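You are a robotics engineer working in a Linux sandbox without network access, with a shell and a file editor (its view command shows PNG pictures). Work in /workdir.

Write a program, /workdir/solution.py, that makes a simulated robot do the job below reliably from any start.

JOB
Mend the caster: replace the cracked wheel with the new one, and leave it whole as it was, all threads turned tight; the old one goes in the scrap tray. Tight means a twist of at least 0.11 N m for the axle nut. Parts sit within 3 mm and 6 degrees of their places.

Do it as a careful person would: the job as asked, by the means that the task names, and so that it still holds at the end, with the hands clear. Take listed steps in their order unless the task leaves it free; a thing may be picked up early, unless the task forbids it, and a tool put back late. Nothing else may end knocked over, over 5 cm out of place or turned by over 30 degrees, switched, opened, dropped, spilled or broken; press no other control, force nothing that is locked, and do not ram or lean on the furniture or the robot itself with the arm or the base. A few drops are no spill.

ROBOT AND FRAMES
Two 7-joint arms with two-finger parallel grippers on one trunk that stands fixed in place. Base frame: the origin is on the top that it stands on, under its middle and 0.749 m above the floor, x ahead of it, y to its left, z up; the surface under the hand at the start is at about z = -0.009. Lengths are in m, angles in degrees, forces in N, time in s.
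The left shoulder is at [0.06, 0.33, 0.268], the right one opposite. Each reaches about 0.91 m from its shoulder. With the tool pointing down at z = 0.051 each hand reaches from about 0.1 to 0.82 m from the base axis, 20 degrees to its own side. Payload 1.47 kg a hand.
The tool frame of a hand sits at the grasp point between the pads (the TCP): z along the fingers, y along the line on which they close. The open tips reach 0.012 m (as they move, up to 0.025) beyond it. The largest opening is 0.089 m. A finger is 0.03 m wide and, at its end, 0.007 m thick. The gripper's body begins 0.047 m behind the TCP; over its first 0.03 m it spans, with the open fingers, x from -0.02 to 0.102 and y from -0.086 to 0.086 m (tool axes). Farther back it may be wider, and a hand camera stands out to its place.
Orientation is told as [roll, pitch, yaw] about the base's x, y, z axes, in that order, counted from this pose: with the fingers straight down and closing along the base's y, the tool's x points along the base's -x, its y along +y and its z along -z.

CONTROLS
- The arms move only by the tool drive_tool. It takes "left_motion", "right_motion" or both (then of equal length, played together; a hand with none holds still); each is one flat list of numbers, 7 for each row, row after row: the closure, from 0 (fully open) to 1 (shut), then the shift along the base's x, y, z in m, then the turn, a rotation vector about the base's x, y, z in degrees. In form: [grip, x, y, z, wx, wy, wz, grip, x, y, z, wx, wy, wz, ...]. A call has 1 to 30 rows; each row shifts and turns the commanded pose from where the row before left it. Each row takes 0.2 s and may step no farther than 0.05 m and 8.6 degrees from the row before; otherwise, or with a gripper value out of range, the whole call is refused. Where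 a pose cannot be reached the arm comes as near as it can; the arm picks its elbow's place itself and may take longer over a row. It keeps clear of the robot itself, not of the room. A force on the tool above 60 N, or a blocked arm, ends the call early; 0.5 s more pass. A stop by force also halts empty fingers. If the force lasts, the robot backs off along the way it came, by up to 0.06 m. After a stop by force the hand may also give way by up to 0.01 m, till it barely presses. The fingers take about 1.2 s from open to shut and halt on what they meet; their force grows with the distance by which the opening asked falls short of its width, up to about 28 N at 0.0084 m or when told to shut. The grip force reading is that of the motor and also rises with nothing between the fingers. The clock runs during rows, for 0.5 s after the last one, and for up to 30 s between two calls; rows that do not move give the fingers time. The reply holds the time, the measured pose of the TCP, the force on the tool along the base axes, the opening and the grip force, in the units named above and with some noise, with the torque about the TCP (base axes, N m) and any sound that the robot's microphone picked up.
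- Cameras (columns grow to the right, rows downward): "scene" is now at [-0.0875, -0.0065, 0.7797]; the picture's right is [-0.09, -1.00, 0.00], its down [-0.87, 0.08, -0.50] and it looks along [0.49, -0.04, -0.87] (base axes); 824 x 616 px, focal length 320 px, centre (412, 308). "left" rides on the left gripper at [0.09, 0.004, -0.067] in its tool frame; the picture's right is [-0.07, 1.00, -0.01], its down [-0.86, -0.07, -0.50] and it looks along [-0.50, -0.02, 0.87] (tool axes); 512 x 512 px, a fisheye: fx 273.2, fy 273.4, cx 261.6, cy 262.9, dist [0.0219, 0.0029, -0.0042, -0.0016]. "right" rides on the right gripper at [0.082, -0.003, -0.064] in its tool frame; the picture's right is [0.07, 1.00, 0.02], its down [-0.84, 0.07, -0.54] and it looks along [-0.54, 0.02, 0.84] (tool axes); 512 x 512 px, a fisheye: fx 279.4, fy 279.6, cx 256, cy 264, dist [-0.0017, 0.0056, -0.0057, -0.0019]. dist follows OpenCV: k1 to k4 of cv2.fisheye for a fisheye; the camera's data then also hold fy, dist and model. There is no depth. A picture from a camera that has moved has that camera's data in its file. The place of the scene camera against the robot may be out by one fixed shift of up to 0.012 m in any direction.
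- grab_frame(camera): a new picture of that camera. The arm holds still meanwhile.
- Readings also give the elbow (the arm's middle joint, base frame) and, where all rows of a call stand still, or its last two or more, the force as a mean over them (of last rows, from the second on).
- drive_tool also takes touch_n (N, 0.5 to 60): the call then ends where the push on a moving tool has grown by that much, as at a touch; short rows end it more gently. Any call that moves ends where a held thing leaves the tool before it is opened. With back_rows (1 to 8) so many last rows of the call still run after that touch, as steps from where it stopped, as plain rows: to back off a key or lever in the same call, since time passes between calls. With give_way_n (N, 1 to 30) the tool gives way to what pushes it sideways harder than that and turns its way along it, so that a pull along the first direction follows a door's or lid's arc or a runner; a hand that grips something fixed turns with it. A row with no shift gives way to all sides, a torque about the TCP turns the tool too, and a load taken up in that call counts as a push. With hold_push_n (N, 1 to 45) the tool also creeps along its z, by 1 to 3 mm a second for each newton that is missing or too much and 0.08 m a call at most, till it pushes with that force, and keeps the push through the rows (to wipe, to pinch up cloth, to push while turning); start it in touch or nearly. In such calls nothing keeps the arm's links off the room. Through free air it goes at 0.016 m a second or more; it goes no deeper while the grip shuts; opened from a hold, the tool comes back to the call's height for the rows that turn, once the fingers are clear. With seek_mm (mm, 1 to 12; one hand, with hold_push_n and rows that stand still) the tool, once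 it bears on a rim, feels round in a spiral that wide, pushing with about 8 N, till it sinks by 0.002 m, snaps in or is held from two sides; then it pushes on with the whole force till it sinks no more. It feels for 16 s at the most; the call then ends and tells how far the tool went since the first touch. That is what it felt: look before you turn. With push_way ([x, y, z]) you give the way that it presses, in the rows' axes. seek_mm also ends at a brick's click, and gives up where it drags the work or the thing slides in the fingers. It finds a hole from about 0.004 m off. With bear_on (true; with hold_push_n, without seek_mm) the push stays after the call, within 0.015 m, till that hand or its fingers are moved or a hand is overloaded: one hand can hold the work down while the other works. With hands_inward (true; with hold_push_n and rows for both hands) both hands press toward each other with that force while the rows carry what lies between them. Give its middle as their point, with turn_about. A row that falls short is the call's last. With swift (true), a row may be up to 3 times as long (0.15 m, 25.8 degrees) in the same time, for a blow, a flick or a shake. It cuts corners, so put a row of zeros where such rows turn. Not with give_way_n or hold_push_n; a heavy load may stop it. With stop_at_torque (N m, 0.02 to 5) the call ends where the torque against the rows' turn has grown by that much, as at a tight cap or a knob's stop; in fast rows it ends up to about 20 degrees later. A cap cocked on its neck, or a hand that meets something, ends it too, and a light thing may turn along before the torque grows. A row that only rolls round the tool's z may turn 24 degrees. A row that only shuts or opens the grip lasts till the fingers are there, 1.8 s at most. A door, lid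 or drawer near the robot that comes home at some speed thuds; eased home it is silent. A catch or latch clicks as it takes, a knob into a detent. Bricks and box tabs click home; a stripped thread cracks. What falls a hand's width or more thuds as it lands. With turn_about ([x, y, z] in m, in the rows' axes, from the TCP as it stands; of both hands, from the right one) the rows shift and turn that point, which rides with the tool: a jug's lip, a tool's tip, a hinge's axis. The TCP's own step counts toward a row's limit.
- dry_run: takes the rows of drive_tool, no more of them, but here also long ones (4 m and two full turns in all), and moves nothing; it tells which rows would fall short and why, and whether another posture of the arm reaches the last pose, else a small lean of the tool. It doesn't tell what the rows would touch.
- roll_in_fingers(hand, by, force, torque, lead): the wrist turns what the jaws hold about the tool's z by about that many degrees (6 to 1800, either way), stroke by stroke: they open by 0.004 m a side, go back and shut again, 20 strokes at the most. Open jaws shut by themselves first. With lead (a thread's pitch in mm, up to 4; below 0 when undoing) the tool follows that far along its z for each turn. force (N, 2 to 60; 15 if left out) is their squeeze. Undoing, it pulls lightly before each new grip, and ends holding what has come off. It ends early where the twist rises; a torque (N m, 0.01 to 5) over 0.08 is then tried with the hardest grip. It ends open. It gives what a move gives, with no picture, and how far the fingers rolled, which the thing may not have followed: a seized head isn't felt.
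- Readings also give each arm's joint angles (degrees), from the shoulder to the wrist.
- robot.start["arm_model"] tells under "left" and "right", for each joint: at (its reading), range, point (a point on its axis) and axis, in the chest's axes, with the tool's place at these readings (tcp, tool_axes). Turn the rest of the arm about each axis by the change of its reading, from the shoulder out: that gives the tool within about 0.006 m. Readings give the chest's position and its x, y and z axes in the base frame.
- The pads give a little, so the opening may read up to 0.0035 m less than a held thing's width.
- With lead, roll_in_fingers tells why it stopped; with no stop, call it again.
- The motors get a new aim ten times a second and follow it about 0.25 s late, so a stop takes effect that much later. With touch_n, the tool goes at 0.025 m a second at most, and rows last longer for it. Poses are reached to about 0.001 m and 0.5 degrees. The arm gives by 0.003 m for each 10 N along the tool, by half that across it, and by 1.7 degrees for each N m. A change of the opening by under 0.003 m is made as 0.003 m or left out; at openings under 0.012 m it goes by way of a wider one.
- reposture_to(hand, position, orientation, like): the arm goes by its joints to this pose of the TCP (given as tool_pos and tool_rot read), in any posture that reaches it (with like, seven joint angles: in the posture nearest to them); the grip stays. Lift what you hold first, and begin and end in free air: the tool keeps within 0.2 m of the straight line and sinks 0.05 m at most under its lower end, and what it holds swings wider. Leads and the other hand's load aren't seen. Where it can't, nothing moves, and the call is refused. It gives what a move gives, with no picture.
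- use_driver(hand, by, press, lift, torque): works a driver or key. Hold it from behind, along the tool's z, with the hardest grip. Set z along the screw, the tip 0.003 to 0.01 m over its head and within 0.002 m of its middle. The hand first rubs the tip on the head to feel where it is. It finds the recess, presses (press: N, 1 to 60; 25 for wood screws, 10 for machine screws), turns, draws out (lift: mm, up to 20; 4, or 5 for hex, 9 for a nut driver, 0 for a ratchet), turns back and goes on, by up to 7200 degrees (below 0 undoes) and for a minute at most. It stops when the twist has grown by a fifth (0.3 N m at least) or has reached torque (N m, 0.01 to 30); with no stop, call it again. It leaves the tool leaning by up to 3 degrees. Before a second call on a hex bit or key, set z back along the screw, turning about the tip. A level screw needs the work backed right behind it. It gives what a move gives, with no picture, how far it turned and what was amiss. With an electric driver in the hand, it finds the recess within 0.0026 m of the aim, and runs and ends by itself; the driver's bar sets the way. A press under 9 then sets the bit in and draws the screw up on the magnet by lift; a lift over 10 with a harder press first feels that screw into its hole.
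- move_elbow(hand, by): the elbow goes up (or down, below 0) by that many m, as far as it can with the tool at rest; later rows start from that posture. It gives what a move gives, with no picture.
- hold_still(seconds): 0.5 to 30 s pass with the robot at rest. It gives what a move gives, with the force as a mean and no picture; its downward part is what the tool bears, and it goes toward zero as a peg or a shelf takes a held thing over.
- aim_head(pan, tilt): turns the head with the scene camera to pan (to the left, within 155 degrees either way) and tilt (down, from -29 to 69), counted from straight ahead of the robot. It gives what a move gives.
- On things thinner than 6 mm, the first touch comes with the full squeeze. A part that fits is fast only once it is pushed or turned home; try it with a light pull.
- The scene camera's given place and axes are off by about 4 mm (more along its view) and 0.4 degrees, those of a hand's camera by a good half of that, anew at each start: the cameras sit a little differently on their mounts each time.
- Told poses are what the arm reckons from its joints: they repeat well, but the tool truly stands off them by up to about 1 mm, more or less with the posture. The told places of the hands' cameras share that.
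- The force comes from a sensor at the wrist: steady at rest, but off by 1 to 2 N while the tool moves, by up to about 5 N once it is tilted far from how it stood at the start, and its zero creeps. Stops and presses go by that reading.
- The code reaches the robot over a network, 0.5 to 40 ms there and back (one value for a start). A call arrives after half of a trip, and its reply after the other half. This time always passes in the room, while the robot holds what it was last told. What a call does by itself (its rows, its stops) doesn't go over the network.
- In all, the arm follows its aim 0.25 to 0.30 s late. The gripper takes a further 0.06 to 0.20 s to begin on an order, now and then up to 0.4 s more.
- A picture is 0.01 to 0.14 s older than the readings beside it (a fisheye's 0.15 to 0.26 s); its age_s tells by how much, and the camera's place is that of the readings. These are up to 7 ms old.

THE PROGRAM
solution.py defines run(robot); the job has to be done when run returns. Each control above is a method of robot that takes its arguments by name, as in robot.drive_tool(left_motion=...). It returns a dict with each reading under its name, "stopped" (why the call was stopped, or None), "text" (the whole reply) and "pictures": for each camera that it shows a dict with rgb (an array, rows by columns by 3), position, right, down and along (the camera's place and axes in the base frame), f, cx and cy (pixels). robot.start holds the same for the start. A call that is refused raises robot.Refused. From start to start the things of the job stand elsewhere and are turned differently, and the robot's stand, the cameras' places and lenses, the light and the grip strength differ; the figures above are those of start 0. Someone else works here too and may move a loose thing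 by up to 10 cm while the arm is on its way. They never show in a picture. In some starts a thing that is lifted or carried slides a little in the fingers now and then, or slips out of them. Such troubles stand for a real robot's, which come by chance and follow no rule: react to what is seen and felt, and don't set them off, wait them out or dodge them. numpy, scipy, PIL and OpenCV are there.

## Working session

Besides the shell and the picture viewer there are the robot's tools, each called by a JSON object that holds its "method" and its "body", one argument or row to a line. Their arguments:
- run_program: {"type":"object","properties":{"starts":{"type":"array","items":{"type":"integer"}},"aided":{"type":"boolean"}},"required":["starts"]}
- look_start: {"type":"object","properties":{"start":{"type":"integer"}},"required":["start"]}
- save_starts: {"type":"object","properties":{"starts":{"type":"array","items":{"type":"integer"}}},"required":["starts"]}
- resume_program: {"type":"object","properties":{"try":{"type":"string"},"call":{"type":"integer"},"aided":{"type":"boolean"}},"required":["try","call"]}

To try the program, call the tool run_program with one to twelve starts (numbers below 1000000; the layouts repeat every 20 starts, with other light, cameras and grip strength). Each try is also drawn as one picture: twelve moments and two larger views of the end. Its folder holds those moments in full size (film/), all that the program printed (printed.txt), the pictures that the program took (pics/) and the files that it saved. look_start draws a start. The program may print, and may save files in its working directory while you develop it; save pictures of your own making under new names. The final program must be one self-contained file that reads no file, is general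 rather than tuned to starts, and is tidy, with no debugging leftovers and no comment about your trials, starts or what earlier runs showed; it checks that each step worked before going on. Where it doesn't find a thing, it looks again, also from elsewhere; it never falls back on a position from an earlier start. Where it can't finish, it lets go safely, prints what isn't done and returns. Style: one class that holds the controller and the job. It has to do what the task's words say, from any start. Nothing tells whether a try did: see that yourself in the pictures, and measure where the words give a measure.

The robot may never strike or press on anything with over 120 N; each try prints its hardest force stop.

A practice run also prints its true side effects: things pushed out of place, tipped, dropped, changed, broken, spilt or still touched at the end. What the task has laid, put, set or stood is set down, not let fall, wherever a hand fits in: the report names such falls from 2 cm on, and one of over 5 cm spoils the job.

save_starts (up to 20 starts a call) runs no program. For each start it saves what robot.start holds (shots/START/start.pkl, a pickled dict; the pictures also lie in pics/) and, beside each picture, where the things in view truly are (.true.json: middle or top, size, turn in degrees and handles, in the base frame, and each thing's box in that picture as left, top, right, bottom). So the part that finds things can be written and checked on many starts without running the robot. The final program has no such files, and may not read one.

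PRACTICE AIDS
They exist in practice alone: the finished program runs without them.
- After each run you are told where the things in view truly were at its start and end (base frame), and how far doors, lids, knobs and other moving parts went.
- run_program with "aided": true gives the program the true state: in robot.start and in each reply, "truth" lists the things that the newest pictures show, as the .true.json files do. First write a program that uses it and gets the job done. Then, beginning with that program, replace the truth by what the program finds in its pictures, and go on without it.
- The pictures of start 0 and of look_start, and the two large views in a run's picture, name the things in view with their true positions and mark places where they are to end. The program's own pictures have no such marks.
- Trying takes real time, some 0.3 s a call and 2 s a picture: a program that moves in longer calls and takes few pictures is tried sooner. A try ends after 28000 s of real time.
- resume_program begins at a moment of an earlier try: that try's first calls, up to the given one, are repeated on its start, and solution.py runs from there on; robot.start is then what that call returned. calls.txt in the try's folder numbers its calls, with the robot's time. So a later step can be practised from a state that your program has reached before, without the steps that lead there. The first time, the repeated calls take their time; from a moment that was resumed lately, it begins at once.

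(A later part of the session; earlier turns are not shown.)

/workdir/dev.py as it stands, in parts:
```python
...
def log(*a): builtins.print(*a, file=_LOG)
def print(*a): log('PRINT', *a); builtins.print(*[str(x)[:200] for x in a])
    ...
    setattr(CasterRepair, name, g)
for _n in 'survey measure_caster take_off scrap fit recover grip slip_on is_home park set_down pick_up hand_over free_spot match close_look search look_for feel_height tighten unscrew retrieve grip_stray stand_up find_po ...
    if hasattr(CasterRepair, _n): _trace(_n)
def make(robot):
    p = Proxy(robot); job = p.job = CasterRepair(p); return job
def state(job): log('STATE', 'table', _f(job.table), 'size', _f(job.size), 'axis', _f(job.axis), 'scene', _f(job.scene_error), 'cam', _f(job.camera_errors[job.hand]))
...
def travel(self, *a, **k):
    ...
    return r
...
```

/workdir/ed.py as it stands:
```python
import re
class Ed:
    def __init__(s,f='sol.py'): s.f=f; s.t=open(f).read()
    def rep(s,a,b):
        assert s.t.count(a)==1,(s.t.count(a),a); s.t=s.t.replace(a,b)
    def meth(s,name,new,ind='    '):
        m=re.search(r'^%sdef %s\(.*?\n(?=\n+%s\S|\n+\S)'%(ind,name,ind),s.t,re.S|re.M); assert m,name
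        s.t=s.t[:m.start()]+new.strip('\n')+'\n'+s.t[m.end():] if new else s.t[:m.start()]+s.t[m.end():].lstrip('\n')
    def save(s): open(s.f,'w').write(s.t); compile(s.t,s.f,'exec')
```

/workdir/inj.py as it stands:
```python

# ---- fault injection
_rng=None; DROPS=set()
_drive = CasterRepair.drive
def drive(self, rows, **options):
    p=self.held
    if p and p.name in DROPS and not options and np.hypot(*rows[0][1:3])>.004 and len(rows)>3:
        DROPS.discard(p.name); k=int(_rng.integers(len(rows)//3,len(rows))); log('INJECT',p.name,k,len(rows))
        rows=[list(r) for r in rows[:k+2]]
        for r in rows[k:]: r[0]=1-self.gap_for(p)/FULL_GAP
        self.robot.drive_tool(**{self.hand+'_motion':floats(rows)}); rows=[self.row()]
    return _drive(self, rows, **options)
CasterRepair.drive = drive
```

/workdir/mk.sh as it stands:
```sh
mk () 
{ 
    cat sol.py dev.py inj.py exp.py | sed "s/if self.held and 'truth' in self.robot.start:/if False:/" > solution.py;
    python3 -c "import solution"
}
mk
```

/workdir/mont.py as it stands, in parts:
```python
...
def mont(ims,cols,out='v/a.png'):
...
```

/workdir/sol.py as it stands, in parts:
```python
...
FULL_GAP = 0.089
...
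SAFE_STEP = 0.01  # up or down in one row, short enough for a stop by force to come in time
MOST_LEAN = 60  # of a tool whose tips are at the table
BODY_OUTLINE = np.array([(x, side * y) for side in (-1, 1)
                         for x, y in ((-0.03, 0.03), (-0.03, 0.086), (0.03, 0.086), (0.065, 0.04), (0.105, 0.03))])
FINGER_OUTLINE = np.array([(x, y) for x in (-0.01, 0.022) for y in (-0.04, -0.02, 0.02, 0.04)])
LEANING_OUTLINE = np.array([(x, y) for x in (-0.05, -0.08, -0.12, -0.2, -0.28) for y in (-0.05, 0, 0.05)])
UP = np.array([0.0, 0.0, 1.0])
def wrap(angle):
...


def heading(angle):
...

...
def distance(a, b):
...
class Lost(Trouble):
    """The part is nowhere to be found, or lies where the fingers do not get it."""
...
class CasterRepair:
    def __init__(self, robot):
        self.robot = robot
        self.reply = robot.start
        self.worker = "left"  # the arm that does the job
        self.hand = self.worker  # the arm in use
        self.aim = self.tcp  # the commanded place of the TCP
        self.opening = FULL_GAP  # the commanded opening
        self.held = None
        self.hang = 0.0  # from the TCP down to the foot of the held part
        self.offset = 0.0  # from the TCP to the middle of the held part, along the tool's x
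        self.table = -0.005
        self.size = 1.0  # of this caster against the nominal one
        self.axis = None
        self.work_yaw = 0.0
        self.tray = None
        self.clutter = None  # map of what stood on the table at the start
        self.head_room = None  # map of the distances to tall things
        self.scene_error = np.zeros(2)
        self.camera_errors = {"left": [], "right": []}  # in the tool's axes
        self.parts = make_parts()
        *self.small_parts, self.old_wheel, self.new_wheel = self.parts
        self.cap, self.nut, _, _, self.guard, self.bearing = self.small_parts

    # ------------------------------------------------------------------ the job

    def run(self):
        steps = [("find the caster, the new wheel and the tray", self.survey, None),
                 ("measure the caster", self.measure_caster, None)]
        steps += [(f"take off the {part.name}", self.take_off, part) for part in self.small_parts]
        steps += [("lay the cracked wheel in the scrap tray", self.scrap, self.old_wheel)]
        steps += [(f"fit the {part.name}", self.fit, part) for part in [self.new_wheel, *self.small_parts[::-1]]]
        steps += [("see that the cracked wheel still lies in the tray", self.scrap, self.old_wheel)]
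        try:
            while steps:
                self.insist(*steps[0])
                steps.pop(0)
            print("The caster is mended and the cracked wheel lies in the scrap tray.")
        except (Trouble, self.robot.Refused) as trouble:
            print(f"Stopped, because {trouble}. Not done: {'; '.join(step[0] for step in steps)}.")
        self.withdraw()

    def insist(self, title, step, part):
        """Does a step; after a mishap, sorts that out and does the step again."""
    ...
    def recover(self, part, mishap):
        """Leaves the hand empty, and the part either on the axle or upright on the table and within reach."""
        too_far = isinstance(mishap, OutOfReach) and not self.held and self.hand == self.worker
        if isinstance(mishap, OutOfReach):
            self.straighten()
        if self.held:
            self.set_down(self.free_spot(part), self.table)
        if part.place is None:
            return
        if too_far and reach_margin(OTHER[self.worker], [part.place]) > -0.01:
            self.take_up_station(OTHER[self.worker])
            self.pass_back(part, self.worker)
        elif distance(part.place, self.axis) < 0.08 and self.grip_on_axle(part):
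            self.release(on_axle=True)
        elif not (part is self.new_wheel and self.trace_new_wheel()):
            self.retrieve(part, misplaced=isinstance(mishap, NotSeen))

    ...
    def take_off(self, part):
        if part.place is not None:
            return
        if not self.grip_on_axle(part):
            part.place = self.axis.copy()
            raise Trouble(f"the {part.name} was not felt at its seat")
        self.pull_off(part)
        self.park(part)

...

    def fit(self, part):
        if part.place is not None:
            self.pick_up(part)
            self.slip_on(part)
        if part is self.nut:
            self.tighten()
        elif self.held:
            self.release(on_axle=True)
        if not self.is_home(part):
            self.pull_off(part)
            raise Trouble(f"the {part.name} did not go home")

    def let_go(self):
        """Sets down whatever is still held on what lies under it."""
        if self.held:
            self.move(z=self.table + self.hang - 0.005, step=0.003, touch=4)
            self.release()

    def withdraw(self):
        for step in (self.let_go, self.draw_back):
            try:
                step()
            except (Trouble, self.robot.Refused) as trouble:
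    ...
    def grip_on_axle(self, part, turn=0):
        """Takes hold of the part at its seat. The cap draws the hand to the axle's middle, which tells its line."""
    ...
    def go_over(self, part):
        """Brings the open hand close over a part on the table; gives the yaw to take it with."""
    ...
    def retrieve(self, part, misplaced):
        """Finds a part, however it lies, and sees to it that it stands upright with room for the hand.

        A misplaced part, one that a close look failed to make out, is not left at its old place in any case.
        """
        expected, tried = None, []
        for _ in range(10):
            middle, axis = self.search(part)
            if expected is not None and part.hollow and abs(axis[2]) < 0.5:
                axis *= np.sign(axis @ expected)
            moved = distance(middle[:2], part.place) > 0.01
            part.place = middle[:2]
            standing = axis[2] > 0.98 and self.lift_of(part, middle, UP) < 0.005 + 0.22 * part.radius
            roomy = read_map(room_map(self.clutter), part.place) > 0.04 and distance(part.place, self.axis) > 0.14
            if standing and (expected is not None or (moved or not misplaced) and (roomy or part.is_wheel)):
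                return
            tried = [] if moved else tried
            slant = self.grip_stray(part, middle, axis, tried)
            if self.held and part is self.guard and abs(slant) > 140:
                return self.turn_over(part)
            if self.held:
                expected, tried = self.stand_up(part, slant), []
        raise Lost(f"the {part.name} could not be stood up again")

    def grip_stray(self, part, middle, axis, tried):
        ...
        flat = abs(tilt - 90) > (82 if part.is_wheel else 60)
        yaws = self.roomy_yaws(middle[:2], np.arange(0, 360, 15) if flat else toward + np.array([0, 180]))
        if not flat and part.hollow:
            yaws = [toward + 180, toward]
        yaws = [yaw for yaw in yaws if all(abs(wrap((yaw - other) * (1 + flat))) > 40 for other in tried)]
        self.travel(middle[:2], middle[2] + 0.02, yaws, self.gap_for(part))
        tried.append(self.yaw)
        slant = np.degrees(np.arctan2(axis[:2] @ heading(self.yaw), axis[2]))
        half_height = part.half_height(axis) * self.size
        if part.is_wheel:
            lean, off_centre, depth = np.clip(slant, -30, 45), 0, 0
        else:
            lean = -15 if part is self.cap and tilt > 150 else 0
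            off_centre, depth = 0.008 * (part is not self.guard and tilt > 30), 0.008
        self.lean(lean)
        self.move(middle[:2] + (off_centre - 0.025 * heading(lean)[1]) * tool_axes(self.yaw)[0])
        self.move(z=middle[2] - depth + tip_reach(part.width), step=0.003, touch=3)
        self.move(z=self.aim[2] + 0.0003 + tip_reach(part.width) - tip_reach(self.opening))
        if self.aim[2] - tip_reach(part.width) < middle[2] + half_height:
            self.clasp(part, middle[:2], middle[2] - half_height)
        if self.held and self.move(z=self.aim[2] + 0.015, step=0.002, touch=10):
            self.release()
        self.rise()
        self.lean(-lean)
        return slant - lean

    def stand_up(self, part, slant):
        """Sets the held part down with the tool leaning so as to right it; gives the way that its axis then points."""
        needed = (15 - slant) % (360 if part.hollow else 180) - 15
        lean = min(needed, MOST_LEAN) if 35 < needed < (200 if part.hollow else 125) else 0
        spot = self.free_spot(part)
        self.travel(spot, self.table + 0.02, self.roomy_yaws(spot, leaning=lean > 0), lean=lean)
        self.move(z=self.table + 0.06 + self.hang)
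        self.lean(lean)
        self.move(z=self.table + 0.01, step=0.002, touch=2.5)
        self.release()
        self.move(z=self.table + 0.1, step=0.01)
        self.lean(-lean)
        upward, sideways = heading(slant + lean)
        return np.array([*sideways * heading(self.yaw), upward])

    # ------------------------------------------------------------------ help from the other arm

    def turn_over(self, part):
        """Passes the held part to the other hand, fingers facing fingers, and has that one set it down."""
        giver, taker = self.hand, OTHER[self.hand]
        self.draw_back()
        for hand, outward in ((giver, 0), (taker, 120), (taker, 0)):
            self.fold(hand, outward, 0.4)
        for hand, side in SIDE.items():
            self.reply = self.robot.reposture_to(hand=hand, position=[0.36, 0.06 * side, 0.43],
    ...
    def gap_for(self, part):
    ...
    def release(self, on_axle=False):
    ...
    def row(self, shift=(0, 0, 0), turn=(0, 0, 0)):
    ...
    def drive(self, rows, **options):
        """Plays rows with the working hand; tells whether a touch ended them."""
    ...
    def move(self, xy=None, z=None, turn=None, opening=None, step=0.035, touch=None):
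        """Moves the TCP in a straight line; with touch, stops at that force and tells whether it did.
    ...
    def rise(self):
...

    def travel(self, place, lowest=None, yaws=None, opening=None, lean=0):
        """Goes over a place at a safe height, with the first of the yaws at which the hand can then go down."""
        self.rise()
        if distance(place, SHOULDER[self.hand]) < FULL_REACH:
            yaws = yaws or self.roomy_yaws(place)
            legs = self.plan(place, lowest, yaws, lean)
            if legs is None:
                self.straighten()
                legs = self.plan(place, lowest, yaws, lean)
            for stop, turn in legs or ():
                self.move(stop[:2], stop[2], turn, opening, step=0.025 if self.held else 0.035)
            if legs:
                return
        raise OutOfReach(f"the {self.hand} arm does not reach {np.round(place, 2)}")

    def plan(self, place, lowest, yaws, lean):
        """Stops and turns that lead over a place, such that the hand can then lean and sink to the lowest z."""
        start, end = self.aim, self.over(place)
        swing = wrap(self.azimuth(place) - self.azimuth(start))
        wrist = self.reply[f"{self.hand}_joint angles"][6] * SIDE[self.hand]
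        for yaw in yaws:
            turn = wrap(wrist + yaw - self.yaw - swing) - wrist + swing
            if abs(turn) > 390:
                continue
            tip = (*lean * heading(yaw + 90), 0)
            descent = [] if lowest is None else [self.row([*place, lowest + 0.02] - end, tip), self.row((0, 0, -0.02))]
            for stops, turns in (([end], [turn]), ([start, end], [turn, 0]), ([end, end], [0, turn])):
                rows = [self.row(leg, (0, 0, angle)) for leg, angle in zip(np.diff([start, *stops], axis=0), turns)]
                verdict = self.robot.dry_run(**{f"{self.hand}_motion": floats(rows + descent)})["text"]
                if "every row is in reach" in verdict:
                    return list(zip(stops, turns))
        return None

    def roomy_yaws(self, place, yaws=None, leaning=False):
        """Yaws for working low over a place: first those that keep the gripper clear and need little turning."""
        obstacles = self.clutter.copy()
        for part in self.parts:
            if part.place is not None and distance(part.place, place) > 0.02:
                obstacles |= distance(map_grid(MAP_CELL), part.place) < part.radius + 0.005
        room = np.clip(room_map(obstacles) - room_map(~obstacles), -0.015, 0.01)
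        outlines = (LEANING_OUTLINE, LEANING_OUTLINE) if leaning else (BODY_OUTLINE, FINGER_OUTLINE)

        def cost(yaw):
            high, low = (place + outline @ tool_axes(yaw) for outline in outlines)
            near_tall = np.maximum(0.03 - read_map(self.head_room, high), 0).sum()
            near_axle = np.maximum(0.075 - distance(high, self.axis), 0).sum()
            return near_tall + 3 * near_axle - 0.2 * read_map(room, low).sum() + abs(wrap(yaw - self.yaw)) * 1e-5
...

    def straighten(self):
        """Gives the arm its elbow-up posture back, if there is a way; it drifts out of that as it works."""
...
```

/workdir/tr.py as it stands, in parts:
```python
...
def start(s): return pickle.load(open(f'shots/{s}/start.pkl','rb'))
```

```bash
cd /workdir && n=$(grep -n "> take_off (spacer)" runs/051_start263/log.txt | head -1 | cut -d: -f1); sed -n "$n,+62p" runs/051_start263/log.txt | grep -v "hold_\|> match\|< match\|> find_pose" | sed "s/, /,/g; s/'//g" | cut -c1-170; tail -1 runs/051_start263/log.txt
```

```text
> take_off (spacer)
    #104 drive  t 341.4 [0.1875,-0.1182,0.1635] [-0.1,0.0,106.3] F [0.2,0.4,-0.3] M [-0.08,0.05,0.01] g 0.0331  
> grip (spacer,[0.1882,-0.1175],0.0725)
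    #105 drive  t 343.0 [0.1873,-0.1177,0.1178] [-0.1,-0.1,106.4] F [0.2,0.6,-0.1] M [-0.11,0.01,0.0] g 0.0331  
    #106 drive {touch_n: 3} t 345.0 [0.1876,-0.1182,0.0992] [-0.1,-0.1,106.4] F [0.2,0.5,-0.1] M [-0.08,0.03,0.0] g 0.0331  
    #107 drive  t 346.3 [0.188,-0.118,0.099] [-0.1,-0.1,106.4] F [-0.1,0.6,0.1] M [-0.06,-0.01,-0.01] g 0.0179  
< grip True
    #108 drive  t 348.1 [0.1882,-0.1174,0.1152] [-0.1,0.0,106.4] F [0.2,0.5,-0.3] M [-0.09,0.02,0.0] g 0.0179  
    #109 drive  t 350.1 [0.1879,-0.1176,0.1636] [-0.1,-0.1,106.4] F [0.0,0.4,-0.1] M [-0.08,0.0,-0.01] g 0.0179  
> park (spacer)
> free_spot (spacer)
    #110 pic 14 scene
< free_spot [0.334,0.264]
> set_down ([0.334,0.264],-0.0091)
    #112 drive  t 354.3 [0.3339,0.2635,0.1629] [-0.1,-0.3,106.3] F [0.3,0.3,-0.1] M [-0.06,0.04,0.0] g 0.0177  [heard: thud]
    #113 drive  t 356.9 [0.3342,0.263,0.067] [-0.1,-0.3,106.4] F [0.2,0.3,-0.2] M [-0.06,0.02,0.0] g 0.0177  
    #114 drive {touch_n: 3} t 359.3 [0.3339,0.2623,0.0249] [-0.1,-0.3,106.3] F [0.3,0.2,0.0] M [-0.05,0.04,0.01] g 0.0177  
    #115 drive {touch_n: 2.5} t 362.0 [0.3342,0.2634,0.017] [-0.1,-0.3,106.4] F [0.1,0.2,0.4] M [-0.05,0.0,0.0] g 0.0177 stopped in row 11 (left hand): TOUCH 
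    #116 drive  t 363.2 [0.3342,0.2634,0.0169] [-0.1,-0.3,106.4] F [0.0,0.2,0.1] M [-0.06,-0.01,0.0] g 0.0336  
> close_look (spacer)
    #117 drive  t 364.8 [0.3338,0.2633,0.0638] [-0.2,-0.3,106.3] F [0.1,0.5,-0.3] M [-0.09,0.01,0.0] g 0.0336  
    #119 pic 15 left
< close_look ([0.3343,0.2629],106.4000)
> take_off (guard)
    #120 drive  t 368.4 [0.3339,0.2627,0.163] [-0.2,-0.2,106.3] F [0.1,0.2,-0.2] M [-0.05,0.0,0.01] g 0.0336  
    #122 drive  t 371.5 [0.1882,-0.1172,0.162] [-0.1,-0.3,106.3] F [0.1,0.4,-0.2] M [-0.07,0.02,0.0] g 0.0697  
> grip (guard,[0.1882,-0.1175],0.0612)
    #123 drive  t 373.2 [0.1888,-0.1168,0.102] [0.0,-0.1,106.4] F [0.6,0.4,0.0] M [-0.07,0.09,0.0] g 0.0697  
    #124 drive {touch_n: 3} t 375.2 [0.1891,-0.1174,0.0839] [0.0,-0.1,106.3] F [0.3,0.5,0.2] M [-0.1,0.05,0.01] g 0.0697  
    #125 drive  t 376.8 [0.1889,-0.118,0.0852] [0.0,0.0,106.3] F [-1.4,-0.1,2.8] M [-0.13,0.05,0.01] g 0.0265  
    #126 drive  t 378.4 [0.1891,-0.1172,0.0844] [0.0,0.0,106.4] F [0.0,0.5,-0.3] M [-0.08,-0.01,0.01] g 0.0699  
< grip False
PRINT Trying again to take off the guard: the guard was not felt at its seat.
> recover (guard,the guard was not felt at its seat)
    #127 drive  t 380.6 [0.1886,-0.1177,0.1625] [0.0,0.0,106.4] F [0.3,0.2,0.0] M [-0.03,0.05,0.0] g 0.0699  
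    #129 drive  t 381.4 [0.1886,-0.1177,0.1627] [0.0,0.0,106.4] F [0.3,0.2,0.2] M [-0.04,0.04,-0.01] g 0.0699  
> grip (guard,[0.1882,-0.1175],0.0612)
    #130 drive  t 383.2 [0.1884,-0.1174,0.1024] [0.1,-0.1,105.9] F [0.0,0.5,0.0] M [-0.09,0.0,0.0] g 0.0699  
    #131 drive {touch_n: 3} t 385.2 [0.1887,-0.1178,0.0846] [0.1,-0.1,105.9] F [0.1,0.2,0.2] M [-0.04,0.01,0.0] g 0.0699  
    #132 drive  t 386.8 [0.1883,-0.1182,0.0849] [0.3,0.0,105.9] F [-1.7,-0.7,2.4] M [-0.13,0.11,0.0] g 0.0265  
    #133 drive  t 388.1 [0.1886,-0.118,0.0841] [0.1,-0.4,106.0] F [0.3,0.5,0.2] M [-0.09,0.05,-0.01] g 0.0692  
< grip False
> retrieve (guard)
> search (guard)
    #134 drive  t 390.4 [0.1885,-0.117,0.1632] [0.0,-0.2,106.0] F [0.2,0.4,0.0] M [-0.07,0.02,0.0] g 0.0692  
    #136 drive  t 393.4 [0.1894,-0.1164,0.1625] [0.2,-0.3,-163.6] F [0.1,0.4,0.1] M [-0.07,0.01,0.0] g 0.0888  
    #138 pic 16 left
    #140 drive  t 395.8 [0.1649,-0.03,0.1626] [0.1,-0.2,-163.8] F [-0.1,0.5,0.0] M [-0.1,-0.01,0.0] g 0.0888  
    #142 pic 17 left
    #144 drive  t 400.6 [0.3578,-0.1092,0.1625] [0.0,0.0,-145.5] F [0.4,0.3,0.1] M [-0.07,0.05,-0.01] g 0.0888  
    #146 pic 18 left
    #148 drive  t 402.9 [0.3076,-0.0339,0.1629] [0.3,0.1,-145.5] F [0.3,0.5,0.1] M [-0.09,0.04,0.0] g 0.0888  
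    #150 pic 19 left
    #152 drive  t 407.5 [0.2017,0.0516,0.1624] [0.2,0.0,-152.9] F [0.2,0.2,0.1] M [-0.06,0.04,0.0] g 0.0888  
STATE table -0.0091 size 0.9895 axis [0.1882, -0.1175] scene [0.0036, -0.0046] cam ([0.0012, -0.0042],[0.0005, -0.004],[0.0018, -0.0041],[0.001, -0.0041])
```

```bash
cd /workdir && grep -il "recess\|pour\|dish\|groove" runs/*/solution.py sol_v*.py | cut -d_ -f1 | uniq -c; cat slips.py; ls runs | cut -d_ -f1 | uniq -c | awk '{printf "%s:%s ",$2,$1}'; ls
```

```text
import glob,re,sys
for f in sorted(glob.glob('runs/0*/log.txt')):
    L=open(f).read().split('\n')
    for i,l in enumerate(L):
        if 'held thing left' in l and l.strip().startswith('#') and not any('INJECT' in x for x in L[max(i-4,0):i]):
            nxt=[x for x in L[i:i+6] if 'slipped' in x]
            if not nxt: continue
            prev=[x for x in L[:i] if re.search(r' t [\d.]+ \[',x)][-1]
            p=lambda x: re.search(r' t [\d.]+ (\[.*?\])',x).group(1)
            nm=re.search(r'the ([a-z ]+) slipped',nxt[0]).group(1).split('the ')[-1]
            T=[x.strip() for x in L[i:i+40] if x.strip().startswith('T ') and nm in x][:1]
            print(f[5:-8],nm,p(prev),'->',p(l),re.search(r'row \d+',l).group(0),T and T[0][T[0].index('['):][:44])
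002:1 003:1 004:1 005:1 006:1 007:1 008:10 009:12 010:3 011:1 012:2 013:1 014:1 015:1 016:12 017:12 018:10 019:4 020:1 021:1 022:1 023:1 024:10 025:1 026:1 027:1 028:1 029:6 030:6 031:10 032:1 033:12 034:1 035:12 036:1 037:1 038:8 039:12 040:2 041:1 042:1 043:1 044:1 045:1 046:1 047:12 048:1 049:1 050:12 051:12 tmp:1 __pycache__
aided.py
core0.py
dev.py
ed.py
exp.py
inj.py
kin.py
lg.sh
log.txt
mk.sh
mkd.sh
mont.py
p1.py
pf.py
pics
pl.py
pn.py
rs.py
runs
shots
slips.py
sol.py
sol_v1.py
sol_v2.py
sol_v3.py
sol_v4.py
sol_v5.py
sol_v6.py
sol_v7.py
solution.py
start0
stub.py
t1.py
t2.py
t3.py
t4.py
t5.py
t6.py
t7.py
t8.py
tr.py
v
vis.py
```

```bash
cd /workdir && python3 slips.py | sed 's/, /,/g' | cut -c1-150; for r in 029 030 031 032 033 034 035 036 037 038; do d=$(ls -d runs/${r}_* | head -1); echo "== $r: $(awk '/^def run\(robot\)/{s=""} {s=s"\n"$0} END{print s}' $d/solution.py | head -12 | tr -d '\n' | tr -s ' ' | cut -c1-330)"; done
```

```text
012_start4 cracked wheel [0.2871,-0.129,0.0988] -> [0.2861,-0.129,0.1304] row 5 [0.286,-0.129,0.142] yaw -96.0 tilt 0 [0.1
016_start26 new wheel [0.3172,-0.2395,0.0463] -> [0.3158,-0.239,0.1266] row 4 [0.299,-0.032,0.145] yaw 96.0 tilt 0 [0.12
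016_start39 new wheel [0.2737,0.1487,0.0393] -> [0.2731,0.1488,0.1363] row 5 [0.292,-0.023,0.138] yaw 95.0 tilt 0 [0.12
017_start35 new wheel [0.2133,-0.3502,0.0404] -> [0.2124,-0.3498,0.1533] row 6 [0.216,-0.354,0.009] yaw -154.0 tilt 0 [-0
017_start49 spacer [0.2222,-0.0548,0.1715] -> [0.4092,0.3007,0.1711] row 17 [0.444,0.339,0.007] yaw -95.0 tilt 90 [-0.
017_start50 bearing [0.2787,-0.0264,0.0859] -> [0.2782,-0.0263,0.0974] row 6 [0.278,-0.026,0.138] yaw -94.0 tilt 0 [0.1
017_start50 washer [0.2783,-0.0272,0.1633] -> [0.2789,-0.0268,0.1478] row 4 []
024_start101 bearing [0.5305,0.185,0.173] -> [0.5299,0.1848,0.085] row 3 [0.531,0.178,0.007] yaw -88.0 tilt 0 [-0.0
024_start104 bearing [0.4257,0.2404,0.0823] -> [0.4263,0.2404,0.0552] row 6 [0.426,0.241,0.007] yaw -98.0 tilt 0 [-0.0
024_start105 washer [0.2558,-0.1282,0.1654] -> [0.3686,0.0294,0.1653] row 9 [0.343,-0.005,-0.005] yaw -142.0 tilt 0 [-
024_start107 washer [0.435,0.282,0.1632] -> [0.3055,-0.0872,0.1632] row 16 [0.294,-0.009,-0.007] yaw -136.0 tilt 0 [-
027_start60 guard [0.3675,0.3834,0.1633] -> [0.3456,0.2926,0.1633] row 5 [0.356,0.339,-0.004] yaw -63.0 tilt 180 [-
029_start110 cap [0.2668,-0.1975,0.0186] -> [0.2671,-0.1964,0.1636] row 6 []
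030_start118 new wheel [0.2348,-0.3016,0.1669] -> [0.2568,-0.1533,0.1677] row 10 [0.249,-0.211,0.013] yaw -106.0 tilt 4 [-0
030_start118 bearing [0.491,0.2289,0.0276] -> [0.4908,0.2292,0.1198] row 5 [0.487,0.225,0.002] yaw -100.0 tilt 0 [-0.
031_start130 washer [0.2776,-0.026,0.1049] -> [0.2779,-0.0261,0.1211] row 6 [0.278,-0.026,0.14] yaw -93.0 tilt 0 [0.13
031_start130 washer [0.278,-0.0264,0.1625] -> [0.4907,0.104,0.1619] row 10 [0.466,0.122,-0.008] yaw 36.0 tilt 0 [-0.0
031_start133 bearing [0.3466,0.296,0.0258] -> [0.346,0.2959,0.0895] row 7 [0.344,0.297,0.0] yaw -92.0 tilt 0 [-0.008
031_start136 bearing [0.2147,-0.0205,0.1084] -> [0.2144,-0.021,0.1606] row 7 [0.216,-0.021,0.145] yaw -96.0 tilt 0 [0.1
031_start136 cracked wheel [0.4518,0.5093,0.0598] -> [0.4519,0.5091,0.1053] row 5 []
033_start136 spacer [0.3426,0.3436,0.1697] -> [0.3424,0.3433,0.1652] row 1 [0.214,0.415,0.002] yaw 134.0 tilt 180 [-0
033_start145 guard [0.0865,-0.1231,0.1656] -> [0.0862,-0.124,0.1089] row 6 [0.092,-0.123,-0.001] yaw -82.0 tilt 0 [-0
033_start160 cap [0.4341,-0.0001,0.0669] -> [0.4338,-0.0006,0.0353] row 8 [0.459,0.045,-0.002] yaw 73.0 tilt 180 [-0
035_start161 washer [0.3063,-0.0157,0.1713] -> [0.2513,0.0185,0.1717] row 3 []
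035_start171 cracked wheel [0.2407,0.2378,0.1801] -> [0.3422,0.4559,0.1805] row 10 []
035_start191 bearing [0.2462,0.0299,0.0926] -> [0.2462,0.0306,0.103] row 5 []
035_start191 cracked wheel [0.4568,0.5925,0.0577] -> [0.4571,0.5929,0.0962] row 5 []
040_start219 washer [0.2916,-0.0207,0.1666] -> [0.4332,0.3038,0.166] row 15 []
050_start256 bearing [0.2153,-0.021,0.1703] -> [0.3829,0.3738,0.1701] row 18 []
051_start263 washer [0.4105,0.1895,0.1626] -> [0.4101,0.1884,0.0849] row 9 []
051_start263 cracked wheel [0.1874,-0.1178,0.0755] -> [0.1877,-0.1181,0.0919] row 6 []
051_start265 spacer [0.3351,0.2677,0.1655] -> [0.3347,0.2678,0.1194] row 5 []
051_start266 washer [0.4829,0.0396,0.1674] -> [0.2989,-0.0305,0.1671] row 8 []
051_start266 washer [0.3305,-0.0104,0.1051] -> [0.3284,-0.0133,0.1511] row 6 []
== 029: def run(robot): global _rng j=make(robot); _rng=np.random.default_rng(int(abs(robot.start['left_tool_pos'][0])*1e4)) _to=j.take_off; _fit=j.fit; seen=set(); _go=j.go_over def take_off(p): if p.name in ('cap','guard') and ('o',p.name) not in seen: seen.add(('o',p.name)); DROPS.add(p.name) return _to(p) def fit(p): if p.name in ('
== 030: def run(robot): global _rng j=make(robot); _rng=np.random.default_rng(int(abs(robot.start['left_tool_pos'][0])*1e4)) _to=j.take_off; _fit=j.fit; seen=set(); _go=j.go_over def take_off(p): if p.name in ('cap','guard') and ('o',p.name) not in seen: seen.add(('o',p.name)); DROPS.add(p.name) return _to(p) def fit(p): if p.name in ('
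== 031: def run(robot): job = make(robot) try: job.run() except Exception: print(traceback.format_exc()[-200:]); log(traceback.format_exc()) state(job); builtins.print('t', job.reply['clock'])_travel = CasterRepair.traveldef travel(self, *a, **k): r = _travel(self, *a, **k) if False: for t in self.robot.grab_frame(camera=self.hand).get(
== 032: def run(robot): j=make(robot); j.opening=0 print(robot.start['left_joint angles'], robot.start['right_joint angles'], j.tcp) tray=np.array([0.24,0.2374]); u=unit(tray-SHOULDER['left']) for d in (-.01,0,.005,.01,.015,.02,.03): p=tray+d*u; s='' for turn in range(-60,181,20): rows=[j.row([*(p-j.tcp[:2]),0],(0,0,turn)), j.row((0,0,-
== 033: def run(robot): job = make(robot) try: job.run() except Exception: print(traceback.format_exc()[-200:]); log(traceback.format_exc()) state(job); builtins.print('t', job.reply['clock'])_travel = CasterRepair.traveldef travel(self, *a, **k): r = _travel(self, *a, **k) if False: for t in self.robot.grab_frame(camera=self.hand).get(
== 034: def run(robot): j=make(robot); j.opening=0; j.table=-.0011; j.held=j.old_wheel; j.hang=.046 print(robot.start['left_joint angles'], j.tcp) tray=np.array([0.24,0.2374]); u=unit(tray-SHOULDER['left']) j.straighten(); print(j.reply['left_joint angles'], j.tcp, j.yaw) for d in (-.03,-.02,-.01,0,.01,.02,.03): p=tray+d*u; s='' for tur
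== 035: def run(robot): job = make(robot) try: job.run() except Exception: print(traceback.format_exc()[-200:]); log(traceback.format_exc()) state(job); builtins.print('t', job.reply['clock'])_travel = CasterRepair.traveldef travel(self, *a, **k): r = _travel(self, *a, **k) if False: for t in self.robot.grab_frame(camera=self.hand).get(
== 036: def run(robot): j=make(robot); j.opening=0; j.table=-.0011; j.held=j.old_wheel; j.hang=.046; j.axis=np.array([.245,.031]) print(robot.start['left_joint angles'], j.tcp) j.straighten(); print(j.reply['left_joint angles'], j.tcp, j.yaw)
== 037: def run(robot): j=make(robot); j.opening=0; j.table=-.0011; j.held=j.old_wheel; j.hang=.046; j.axis=np.array([.245,.031]) print(robot.start['left_joint angles'], j.tcp) j.straighten(); print(j.reply['left_joint angles'], j.tcp, j.yaw)
== 038: def run(robot): j=make(robot); rng=np.random.default_rng(int(abs(robot.start['left_tool_pos'][0])*1e4)+int(robot.start['pictures']['scene']['rgb'].sum()%1000)) todo={'o':rng.choice(['cap','nut','washer','washer','spacer','bearing']),'f':rng.choice(['nut','washer','spacer','bearing','cap'])}; print(todo) def spoil(p,k): if todo.g
```

```bash
cd /workdir && awk '/^def run\(robot\)/{s=""} {s=s"\n"$0} END{print s}' runs/038_start181/solution.py; for d in runs/038_*; do echo "== $d"; cut -c1-110 $d/printed.txt | uniq | head -5; done; cat pn.py mont.py
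```

```text
def run(robot):
    j=make(robot); rng=np.random.default_rng(int(abs(robot.start['left_tool_pos'][0])*1e4)+int(robot.start['pictures']['scene']['rgb'].sum()%1000))
    todo={'o':rng.choice(['cap','nut','washer','washer','spacer','bearing']),'f':rng.choice(['nut','washer','spacer','bearing','cap'])}; print(todo)
    def spoil(p,k):
        if todo.get(k)==p.name:
            del todo[k]; j.travel(j.axis+.037*heading(rng.uniform(0,360))); j.move(z=j.aim[2]-.015); log('INJECT',p.name)
            j.robot.drive_tool(**{j.hand+'_motion':[1-j.gap_for(p)/FULL_GAP,0,0,0,0,0,0]}); j.drive([j.row()])
    _park,_slip=j.park,j.slip_on
    def park(p): spoil(p,'o'); return _park(p)
    def slip_on(p): spoil(p,'f'); return _slip(p)
    j.park,j.slip_on=park,slip_on
    global ATTEMPTS; ATTEMPTS=3
    try: j.run()
    except Exception: print(traceback.format_exc()[-200:]); log(traceback.format_exc())
    state(j)
== runs/038_start181
{'o': np.str_('washer'), 'f': np.str_('spacer')}
Trying again to take off the washer: the washer slipped out of the fingers.
Trying again to take off the washer: the washer could not be stood up again.
Stopped, because the washer could not be stood up again. Not done: take off the washer; take off the spacer; t
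== runs/038_start182
{'o': np.str_('spacer'), 'f': np.str_('nut')}
Trying again to take off the spacer: the spacer slipped out of the fingers.
Trying again to fit the nut: the nut slipped out of the fingers.
Trying again to fit the nut: the nut is nowhere to be seen.
Stopped, because the nut is nowhere to be seen. Not done: fit the nut; fit the cap; see that the cracked wheel
== runs/038_start184
{'o': np.str_('washer'), 'f': np.str_('spacer')}
Trying again to take off the cap: the cap slipped out of the fingers.
Trying again to take off the washer: the washer slipped out of the fingers.
Trying again to take off the guard: the guard was not felt on the axle.
Trying again to take off the washer: the washer could not be stood up again.
== runs/038_start186
{'o': np.str_('cap'), 'f': np.str_('bearing')}
Trying again to take off the cap: the cap slipped out of the fingers.
Trying again to take off the guard: the guard was not felt on the axle.
Trying again to take off the cap: the guard was not felt on the axle.
Trying again to take off the guard: the guard was not felt on the axle.
== runs/038_start187
{'o': np.str_('washer'), 'f': np.str_('cap')}
Trying again to take off the washer: the washer slipped out of the fingers.
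Trying again to take off the washer: a move was cut short (stopped in row 1 (left hand): the held thing left t
Stopped, because the washer could not be stood up again. Not done: take off the washer; take off the spacer; t
== runs/038_start188
{'o': np.str_('spacer'), 'f': np.str_('washer')}
Trying again to take off the spacer: the spacer slipped out of the fingers.
Trying again to take off the spacer: the spacer is nowhere to be seen.
Stopped, because the spacer is nowhere to be seen. Not done: take off the spacer; take off the guard; take off
== runs/038_start190
{'o': np.str_('nut'), 'f': np.str_('washer')}
Trying again to take off the nut: the nut slipped out of the fingers.
Trying again to take off the nut: the nut is nowhere to be seen.
Stopped, because the nut is nowhere to be seen. Not done: take off the nut; take off the washer; take off the 
== runs/038_start191
{'o': np.str_('spacer'), 'f': np.str_('cap')}
Trying again to take off the spacer: the spacer slipped out of the fingers.
Trying again to take off the spacer: the spacer is nowhere to be seen.
Stopped, because the spacer is nowhere to be seen. Not done: take off the spacer; take off the guard; take off
import sys,glob,os
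# pn.py dir picno... -> files of the n-th grabbed pictures
d=sys.argv[1]; fs=sorted((f for f in glob.glob(f'runs/{d}/pics/*.png') if not os.path.basename(f).startswith('000')),key=lambda f:int(os.path.basename(f).split('_')[0]))
for n in sys.argv[2:]: print(fs[int(n)-1])
import sys,pickle,cv2,numpy as np,glob
def load(f):
    if f.endswith('.pkl'): return pickle.load(open(f,'rb'))['rgb'][:,:,::-1].copy()
    return cv2.imread(f)
def mont(ims,cols,out='v/a.png'):
    h=max(i.shape[0] for i in ims); w=max(i.shape[1] for i in ims)
    ims=[cv2.copyMakeBorder(i,0,h-i.shape[0],0,w-i.shape[1],0) for i in ims]
    while len(ims)%cols: ims.append(np.zeros_like(ims[0]))
    cv2.imwrite(out,np.vstack([np.hstack(ims[i:i+cols]) for i in range(0,len(ims),cols)]))
if __name__=='__main__':
    cols=int(sys.argv[1]); sc=float(sys.argv[2])
    ims=[]
    for f in sys.argv[3:]:
        im=load(f)
        if im.shape[0]==512: im=im[::-1,::-1]
        im=cv2.resize(im,None,fx=sc,fy=sc,interpolation=cv2.INTER_CUBIC if sc>1 else cv2.INTER_AREA)
        cv2.putText(im,f.split('/')[-1][:-4],(5,18),0,0.6,(0,255,0),1); ims.append(im)
    mont(ims,cols)
```

```bash
cd /workdir && fs=""; for s in 181 182 184 186 187 188 190 191; do d=038_start$s; n=$(awk '/INJECT/{last=NR} {L[NR]=$0} END{for(i=last;i<=NR;i++) if (L[i] ~ / pic [0-9]+ (left|right)/) {split(L[i],a," "); print a[3]; exit}}' runs/$d/log.txt); fs="$fs $(python3 pn.py $d $n)"; awk '/INJECT/{last=NR; nm=$2} {L[NR]=$0} END{for(i=last;i<=NR;i++) if (L[i] ~ " T .*" nm) {print L[i]; exit}}' runs/$d/log.txt; tail -1 runs/$d/log.txt | cut -c1-70; done; python3 - $fs <<'EOF'
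import sys,cv2
from mont import mont
ims=[cv2.resize(cv2.imread(f)[::-1,::-1][170:400,130:380],None,fx=1.6,fy=1.6,interpolation=cv2.INTER_CUBIC) for f in sys.argv[1:]]
mont(ims,4)
EOF
```

```text
      T thick washer [0.303, 0.022, 0.079] yaw -123.0 tilt 30 [0.068, 0.09]
STATE table -0.0006 size 1.0121 axis [0.3072, -0.0147] scene [0.0116, 
      T axle nut [0.21, -0.173, 0.061] yaw -142.0 tilt 43 [0.049, 0.073]
STATE table -0.0069 size 1.0065 axis [0.2227, -0.1403] scene [0.003, -
      T thick washer [0.255, -0.149, 0.073] yaw 12.0 tilt 21 [0.065, 0.08]
STATE table -0.0005 size 0.9621 axis [0.2863, -0.1285] scene [0.0075, 
      T axle cap [0.327, -0.008, 0.075] yaw -162.0 tilt 21 [0.063, 0.086]
STATE table -0.0047 size 1.0194 axis [0.2979, -0.0301] scene [0.0104, 
      T thick washer [0.315, -0.058, 0.055] yaw -129.0 tilt 18 [0.048, 0.062]
STATE table -0.0081 size 0.9839 axis [0.3042, -0.088] scene [-0.0043, 
      T axle spacer [0.303, -0.169, 0.061] yaw -1.0 tilt 90 [0.05, 0.072]
STATE table -0.0050 size 0.9847 axis [0.2951, -0.1378] scene [0.0033, 
      T axle nut [0.306, -0.003, 0.056] yaw 33.0 tilt 90 [0.048, 0.064]
STATE table -0.0092 size 0.9766 axis [0.2779, -0.0263] scene [0.0044, 
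      T axle spacer [0.276, 0.014, 0.064] yaw 30.0 tilt 45 [0.052, 0.075]
STATE table -0.0010 size 0.9637 axis [0.2453, 0.0309] scene [0.0048, 0
```

View /workdir/v/a.png

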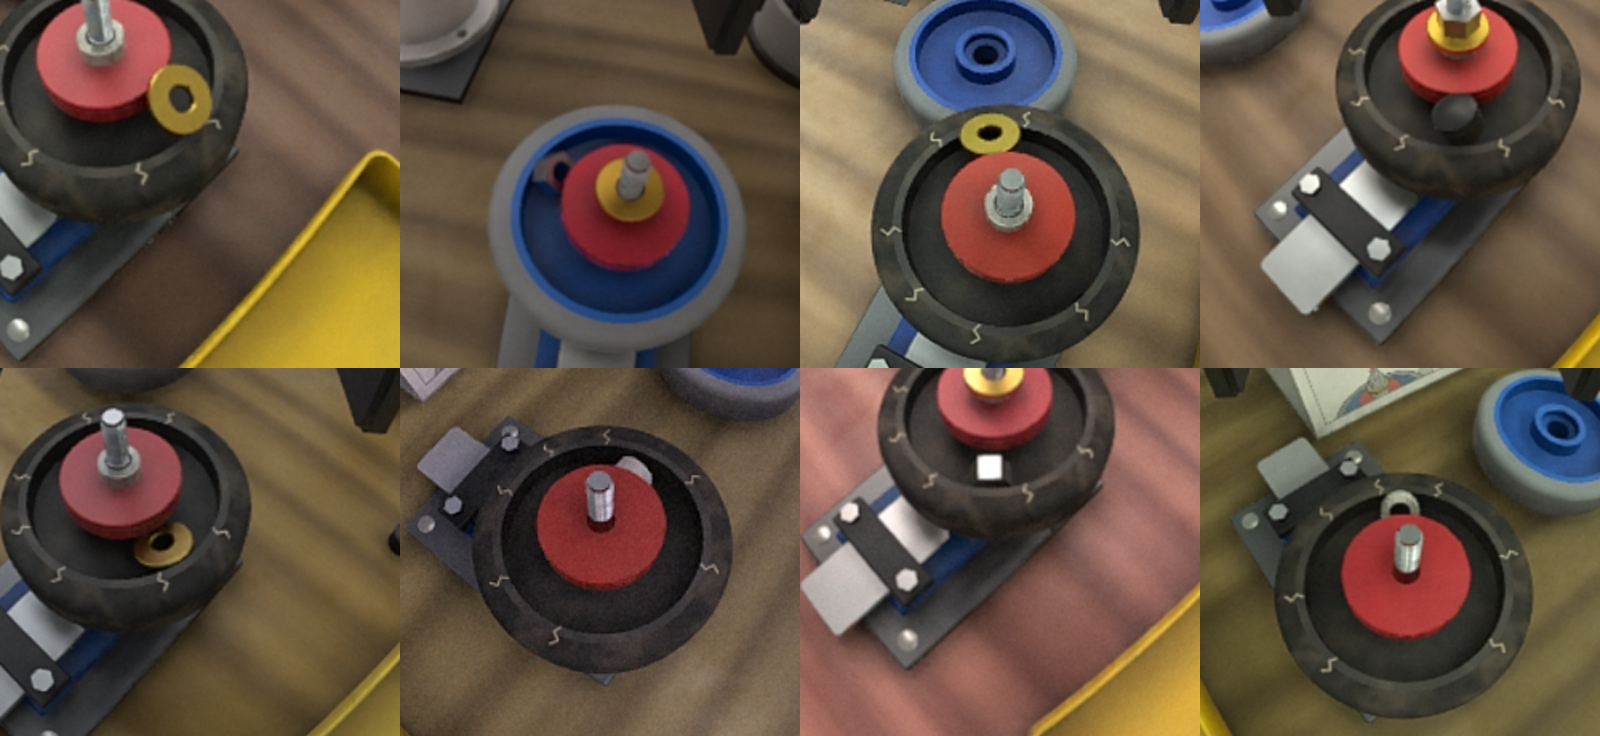

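```bash
cd /workdir && cat > /tmp/e.py <<'EOF'
from ed import *
e=Ed()
e.rep('''MOST_LEAN = 60  # of a tool whose tips are at the table
''','''MOST_LEAN = 60  # of a tool whose tips are at the table
POURING_LEAN = -75  # the other way, in the air
''')
e.rep('''        self.cap, self.nut, _, _, self.guard, self.bearing = self.small_parts
''','''        self.cap, self.nut, _, _, self.guard, self.bearing = self.small_parts
        self.new_stack = [self.new_wheel, *self.small_parts[::-1]]
''')
e.rep('''for part in [self.new_wheel, *self.small_parts[::-1]]]''','''for part in self.new_stack]''')
e.rep('''        if part.place is None:
            return
        if too_far and''','''        if part.place is None:
            return
        if isinstance(mishap, Lost) and self.wheel_at(part, 0.1):
            self.tip_out(self.wheel_at(part, 0.1), part)
        if too_far and''')
e.rep('''        if not self.grip_on_axle(part):
            part.place = self.axis.copy()''','''        if not any(self.grip_on_axle(part, turn) for turn in (0, 90, 45)):
            part.place = self.axis.copy()''')
e.rep('''    def fit(self, part):
        if part.place is not None:''','''    def fit(self, part):
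        for lower in self.new_stack[:self.new_stack.index(part)]:
            if lower.place is not None:
                self.insist(f"fit the {lower.name}", self.fit, lower)
        if part.place is not None:''')
e.rep('''            part.place = middle[:2]
            standing =''','''            part.place = middle[:2]
            if self.wheel_at(part, 0.045):
                raise Lost(f"the {part.name} lies in the hollow of a wheel")
            standing =''')
e.rep('''        half_height = part.half_height(axis) * self.size
        if part.is_wheel:
            lean, off_centre, depth = np.clip(slant, -30, 45), 0, 0
        else:
            lean = -15 if part is self.cap and tilt > 150 else 0
            off_centre, depth = 0.008 * (part is not self.guard and tilt > 30), 0.008
        self.lean(lean)
''','''        if part.is_wheel:
            lean, off_centre = np.clip(slant, -30, 45), 0
        else:
            lean, off_centre = -15 * (part is self.cap and tilt > 150), 0.008 * (part is not self.guard and tilt > 30)
        self.grip_leaning(part, middle, axis, lean, off_centre)
        self.rise()
        self.lean(-lean)
        return slant - lean

    def grip_leaning(self, part, middle, axis, lean, off_centre):
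        """Leans the tool, lowers it round the part as far as it goes, and holds on if the part lifts freely."""
        half_height, depth = part.half_height(axis) * self.size, 0 if part.is_wheel else 0.008
        self.lean(lean)
''')
e.rep('''            self.release()
        self.rise()
        self.lean(-lean)
        return slant - lean

    def stand_up''','''            self.release()

    def stand_up''')
e.rep('''self.roomy_yaws(spot, leaning=lean > 0), lean=lean)''','''leans=[lean] if lean else [])''')
e.rep('''    # ------------------------------------------------------------------ help from the other arm
''','''    def wheel_at(self, part, reach):
        """The wheel, if any, that lies within reach of the last known place of a part small enough to fall into it."""
        spans = {wheel: distance(part.place, self.axis if wheel.place is None else wheel.place)
                 for wheel in (self.old_wheel, self.new_wheel)}
        wheel = min(spans, key=spans.get)
        return wheel if spans[wheel] < reach and part.radius < 0.02 else None

    def tip_out(self, wheel, part):
        """Turns a wheel over just above the table, since the fingers cannot get at a part in its hollow."""
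        for other in (*self.small_parts, wheel) if wheel.place is None else ():
            self.insist(f"take off the {other.name}", self.take_off, other)
        self.go_over(wheel)
        middle, leans = np.array([*wheel.place, self.table + wheel.height / 2]), [MOST_LEAN, POURING_LEAN]
        yaws = self.roomy_yaws(wheel.place, leans=leans)
        while not self.held:
            if not yaws:
                raise Lost(f"the {wheel.name} could not be tipped out")
            self.travel(wheel.place, self.table + 0.04, yaws, self.gap_for(wheel), leans)
            yaws = [yaw for yaw in yaws if abs(wrap(2 * (yaw - self.yaw))) > 70]
            self.grip_leaning(wheel, middle, UP, MOST_LEAN, 0.01)
            if not self.held:
                self.rise()
                self.lean(-MOST_LEAN)
        self.move(z=self.table + 0.125)
        self.lean(POURING_LEAN - MOST_LEAN)
        part.place = middle[:2]
        self.lean(-POURING_LEAN)
        self.stand_up(wheel, -MOST_LEAN)

    # ------------------------------------------------------------------ help from the other arm
''')
e.rep('opening=None, lean=0):','opening=None, leans=()):')
e.rep('''            yaws = yaws or self.roomy_yaws(place)
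            legs = self.plan(place, lowest, yaws, lean)
            if legs is None:
                self.straighten()
                legs = self.plan(place, lowest, yaws, lean)''','''            yaws = yaws or self.roomy_yaws(place, leans=leans)
            legs = self.plan(place, lowest, yaws, leans)
            if legs is None:
                self.straighten()
                legs = self.plan(place, lowest, yaws, leans)''')
e.rep('def plan(self, place, lowest, yaws, lean):','def plan(self, place, lowest, yaws, leans):')
e.rep('''            tip = (*lean * heading(yaw + 90), 0)
            descent = [] if lowest is None else [self.row([*place, lowest + 0.02] - end, tip), self.row((0, 0, -0.02))]
''','''            tip, *more_tips = [(*angle * heading(yaw + 90), 0) for angle in np.diff([0, *(leans or [0])])]
            descent = [] if lowest is None else [self.row([*place, lowest + 0.02] - end, tip), self.row((0, 0, -0.02))]
            descent += [self.row((0, 0, 0.08), tip) for tip in more_tips]
''')
e.rep('def roomy_yaws(self, place, yaws=None, leaning=False):','def roomy_yaws(self, place, yaws=None, leans=()):')
e.rep('''        outlines = (LEANING_OUTLINE, LEANING_OUTLINE) if leaning else (BODY_OUTLINE, FINGER_OUTLINE)
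''','''        outlines = BODY_OUTLINE, FINGER_OUTLINE
        if leans:
            outlines = [np.vstack([LEANING_OUTLINE * np.sign(lean) for lean in leans])] * 2
''')
e.save()
EOF
PYTHONPATH=. python3 /tmp/e.py && sed -i 's/find_pose straighten/find_pose straighten tip_out grip_leaning/' dev.py && cat > exp.py <<'EOF'

def run(robot):
    j=make(robot); seed=int(abs(robot.start['left_tool_pos'][0])*1e4)+int(robot.start['pictures']['scene']['rgb'].sum()%1000); rng=np.random.default_rng(seed)
    name=str(rng.choice(['cap','nut','washer','washer','spacer','spacer','bearing'])); where=str(rng.choice(['axle','axle','new'])); print(name,where); todo=[1]
    _park,_to=j.park,j.take_off
    def park(p):
        if p.name==name and todo:
            todo.pop(); j.travel((j.axis if where=='axle' else j.new_wheel.place)+.035*heading(rng.uniform(0,360))); j.move(z=j.aim[2]-(.02 if where=='axle' else .09)); log('INJECT',p.name)
            j.robot.drive_tool(**{j.hand+'_motion':[1-j.gap_for(p)/FULL_GAP,0,0,0,0,0,0]}); j.drive([j.row()])
        return _park(p)
    j.park=park
    try:
        j.insist('s',j.survey,None); j.insist('m',j.measure_caster,None)
        for p in j.small_parts:
            j.insist('off '+p.name,j.take_off,p)
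            if p.name==name: break
        print('RESULT ok')
    except Exception: print(traceback.format_exc()[-200:]); log(traceback.format_exc())
    state(j)
EOF
bash mk.sh
```

```text
(no output)
```

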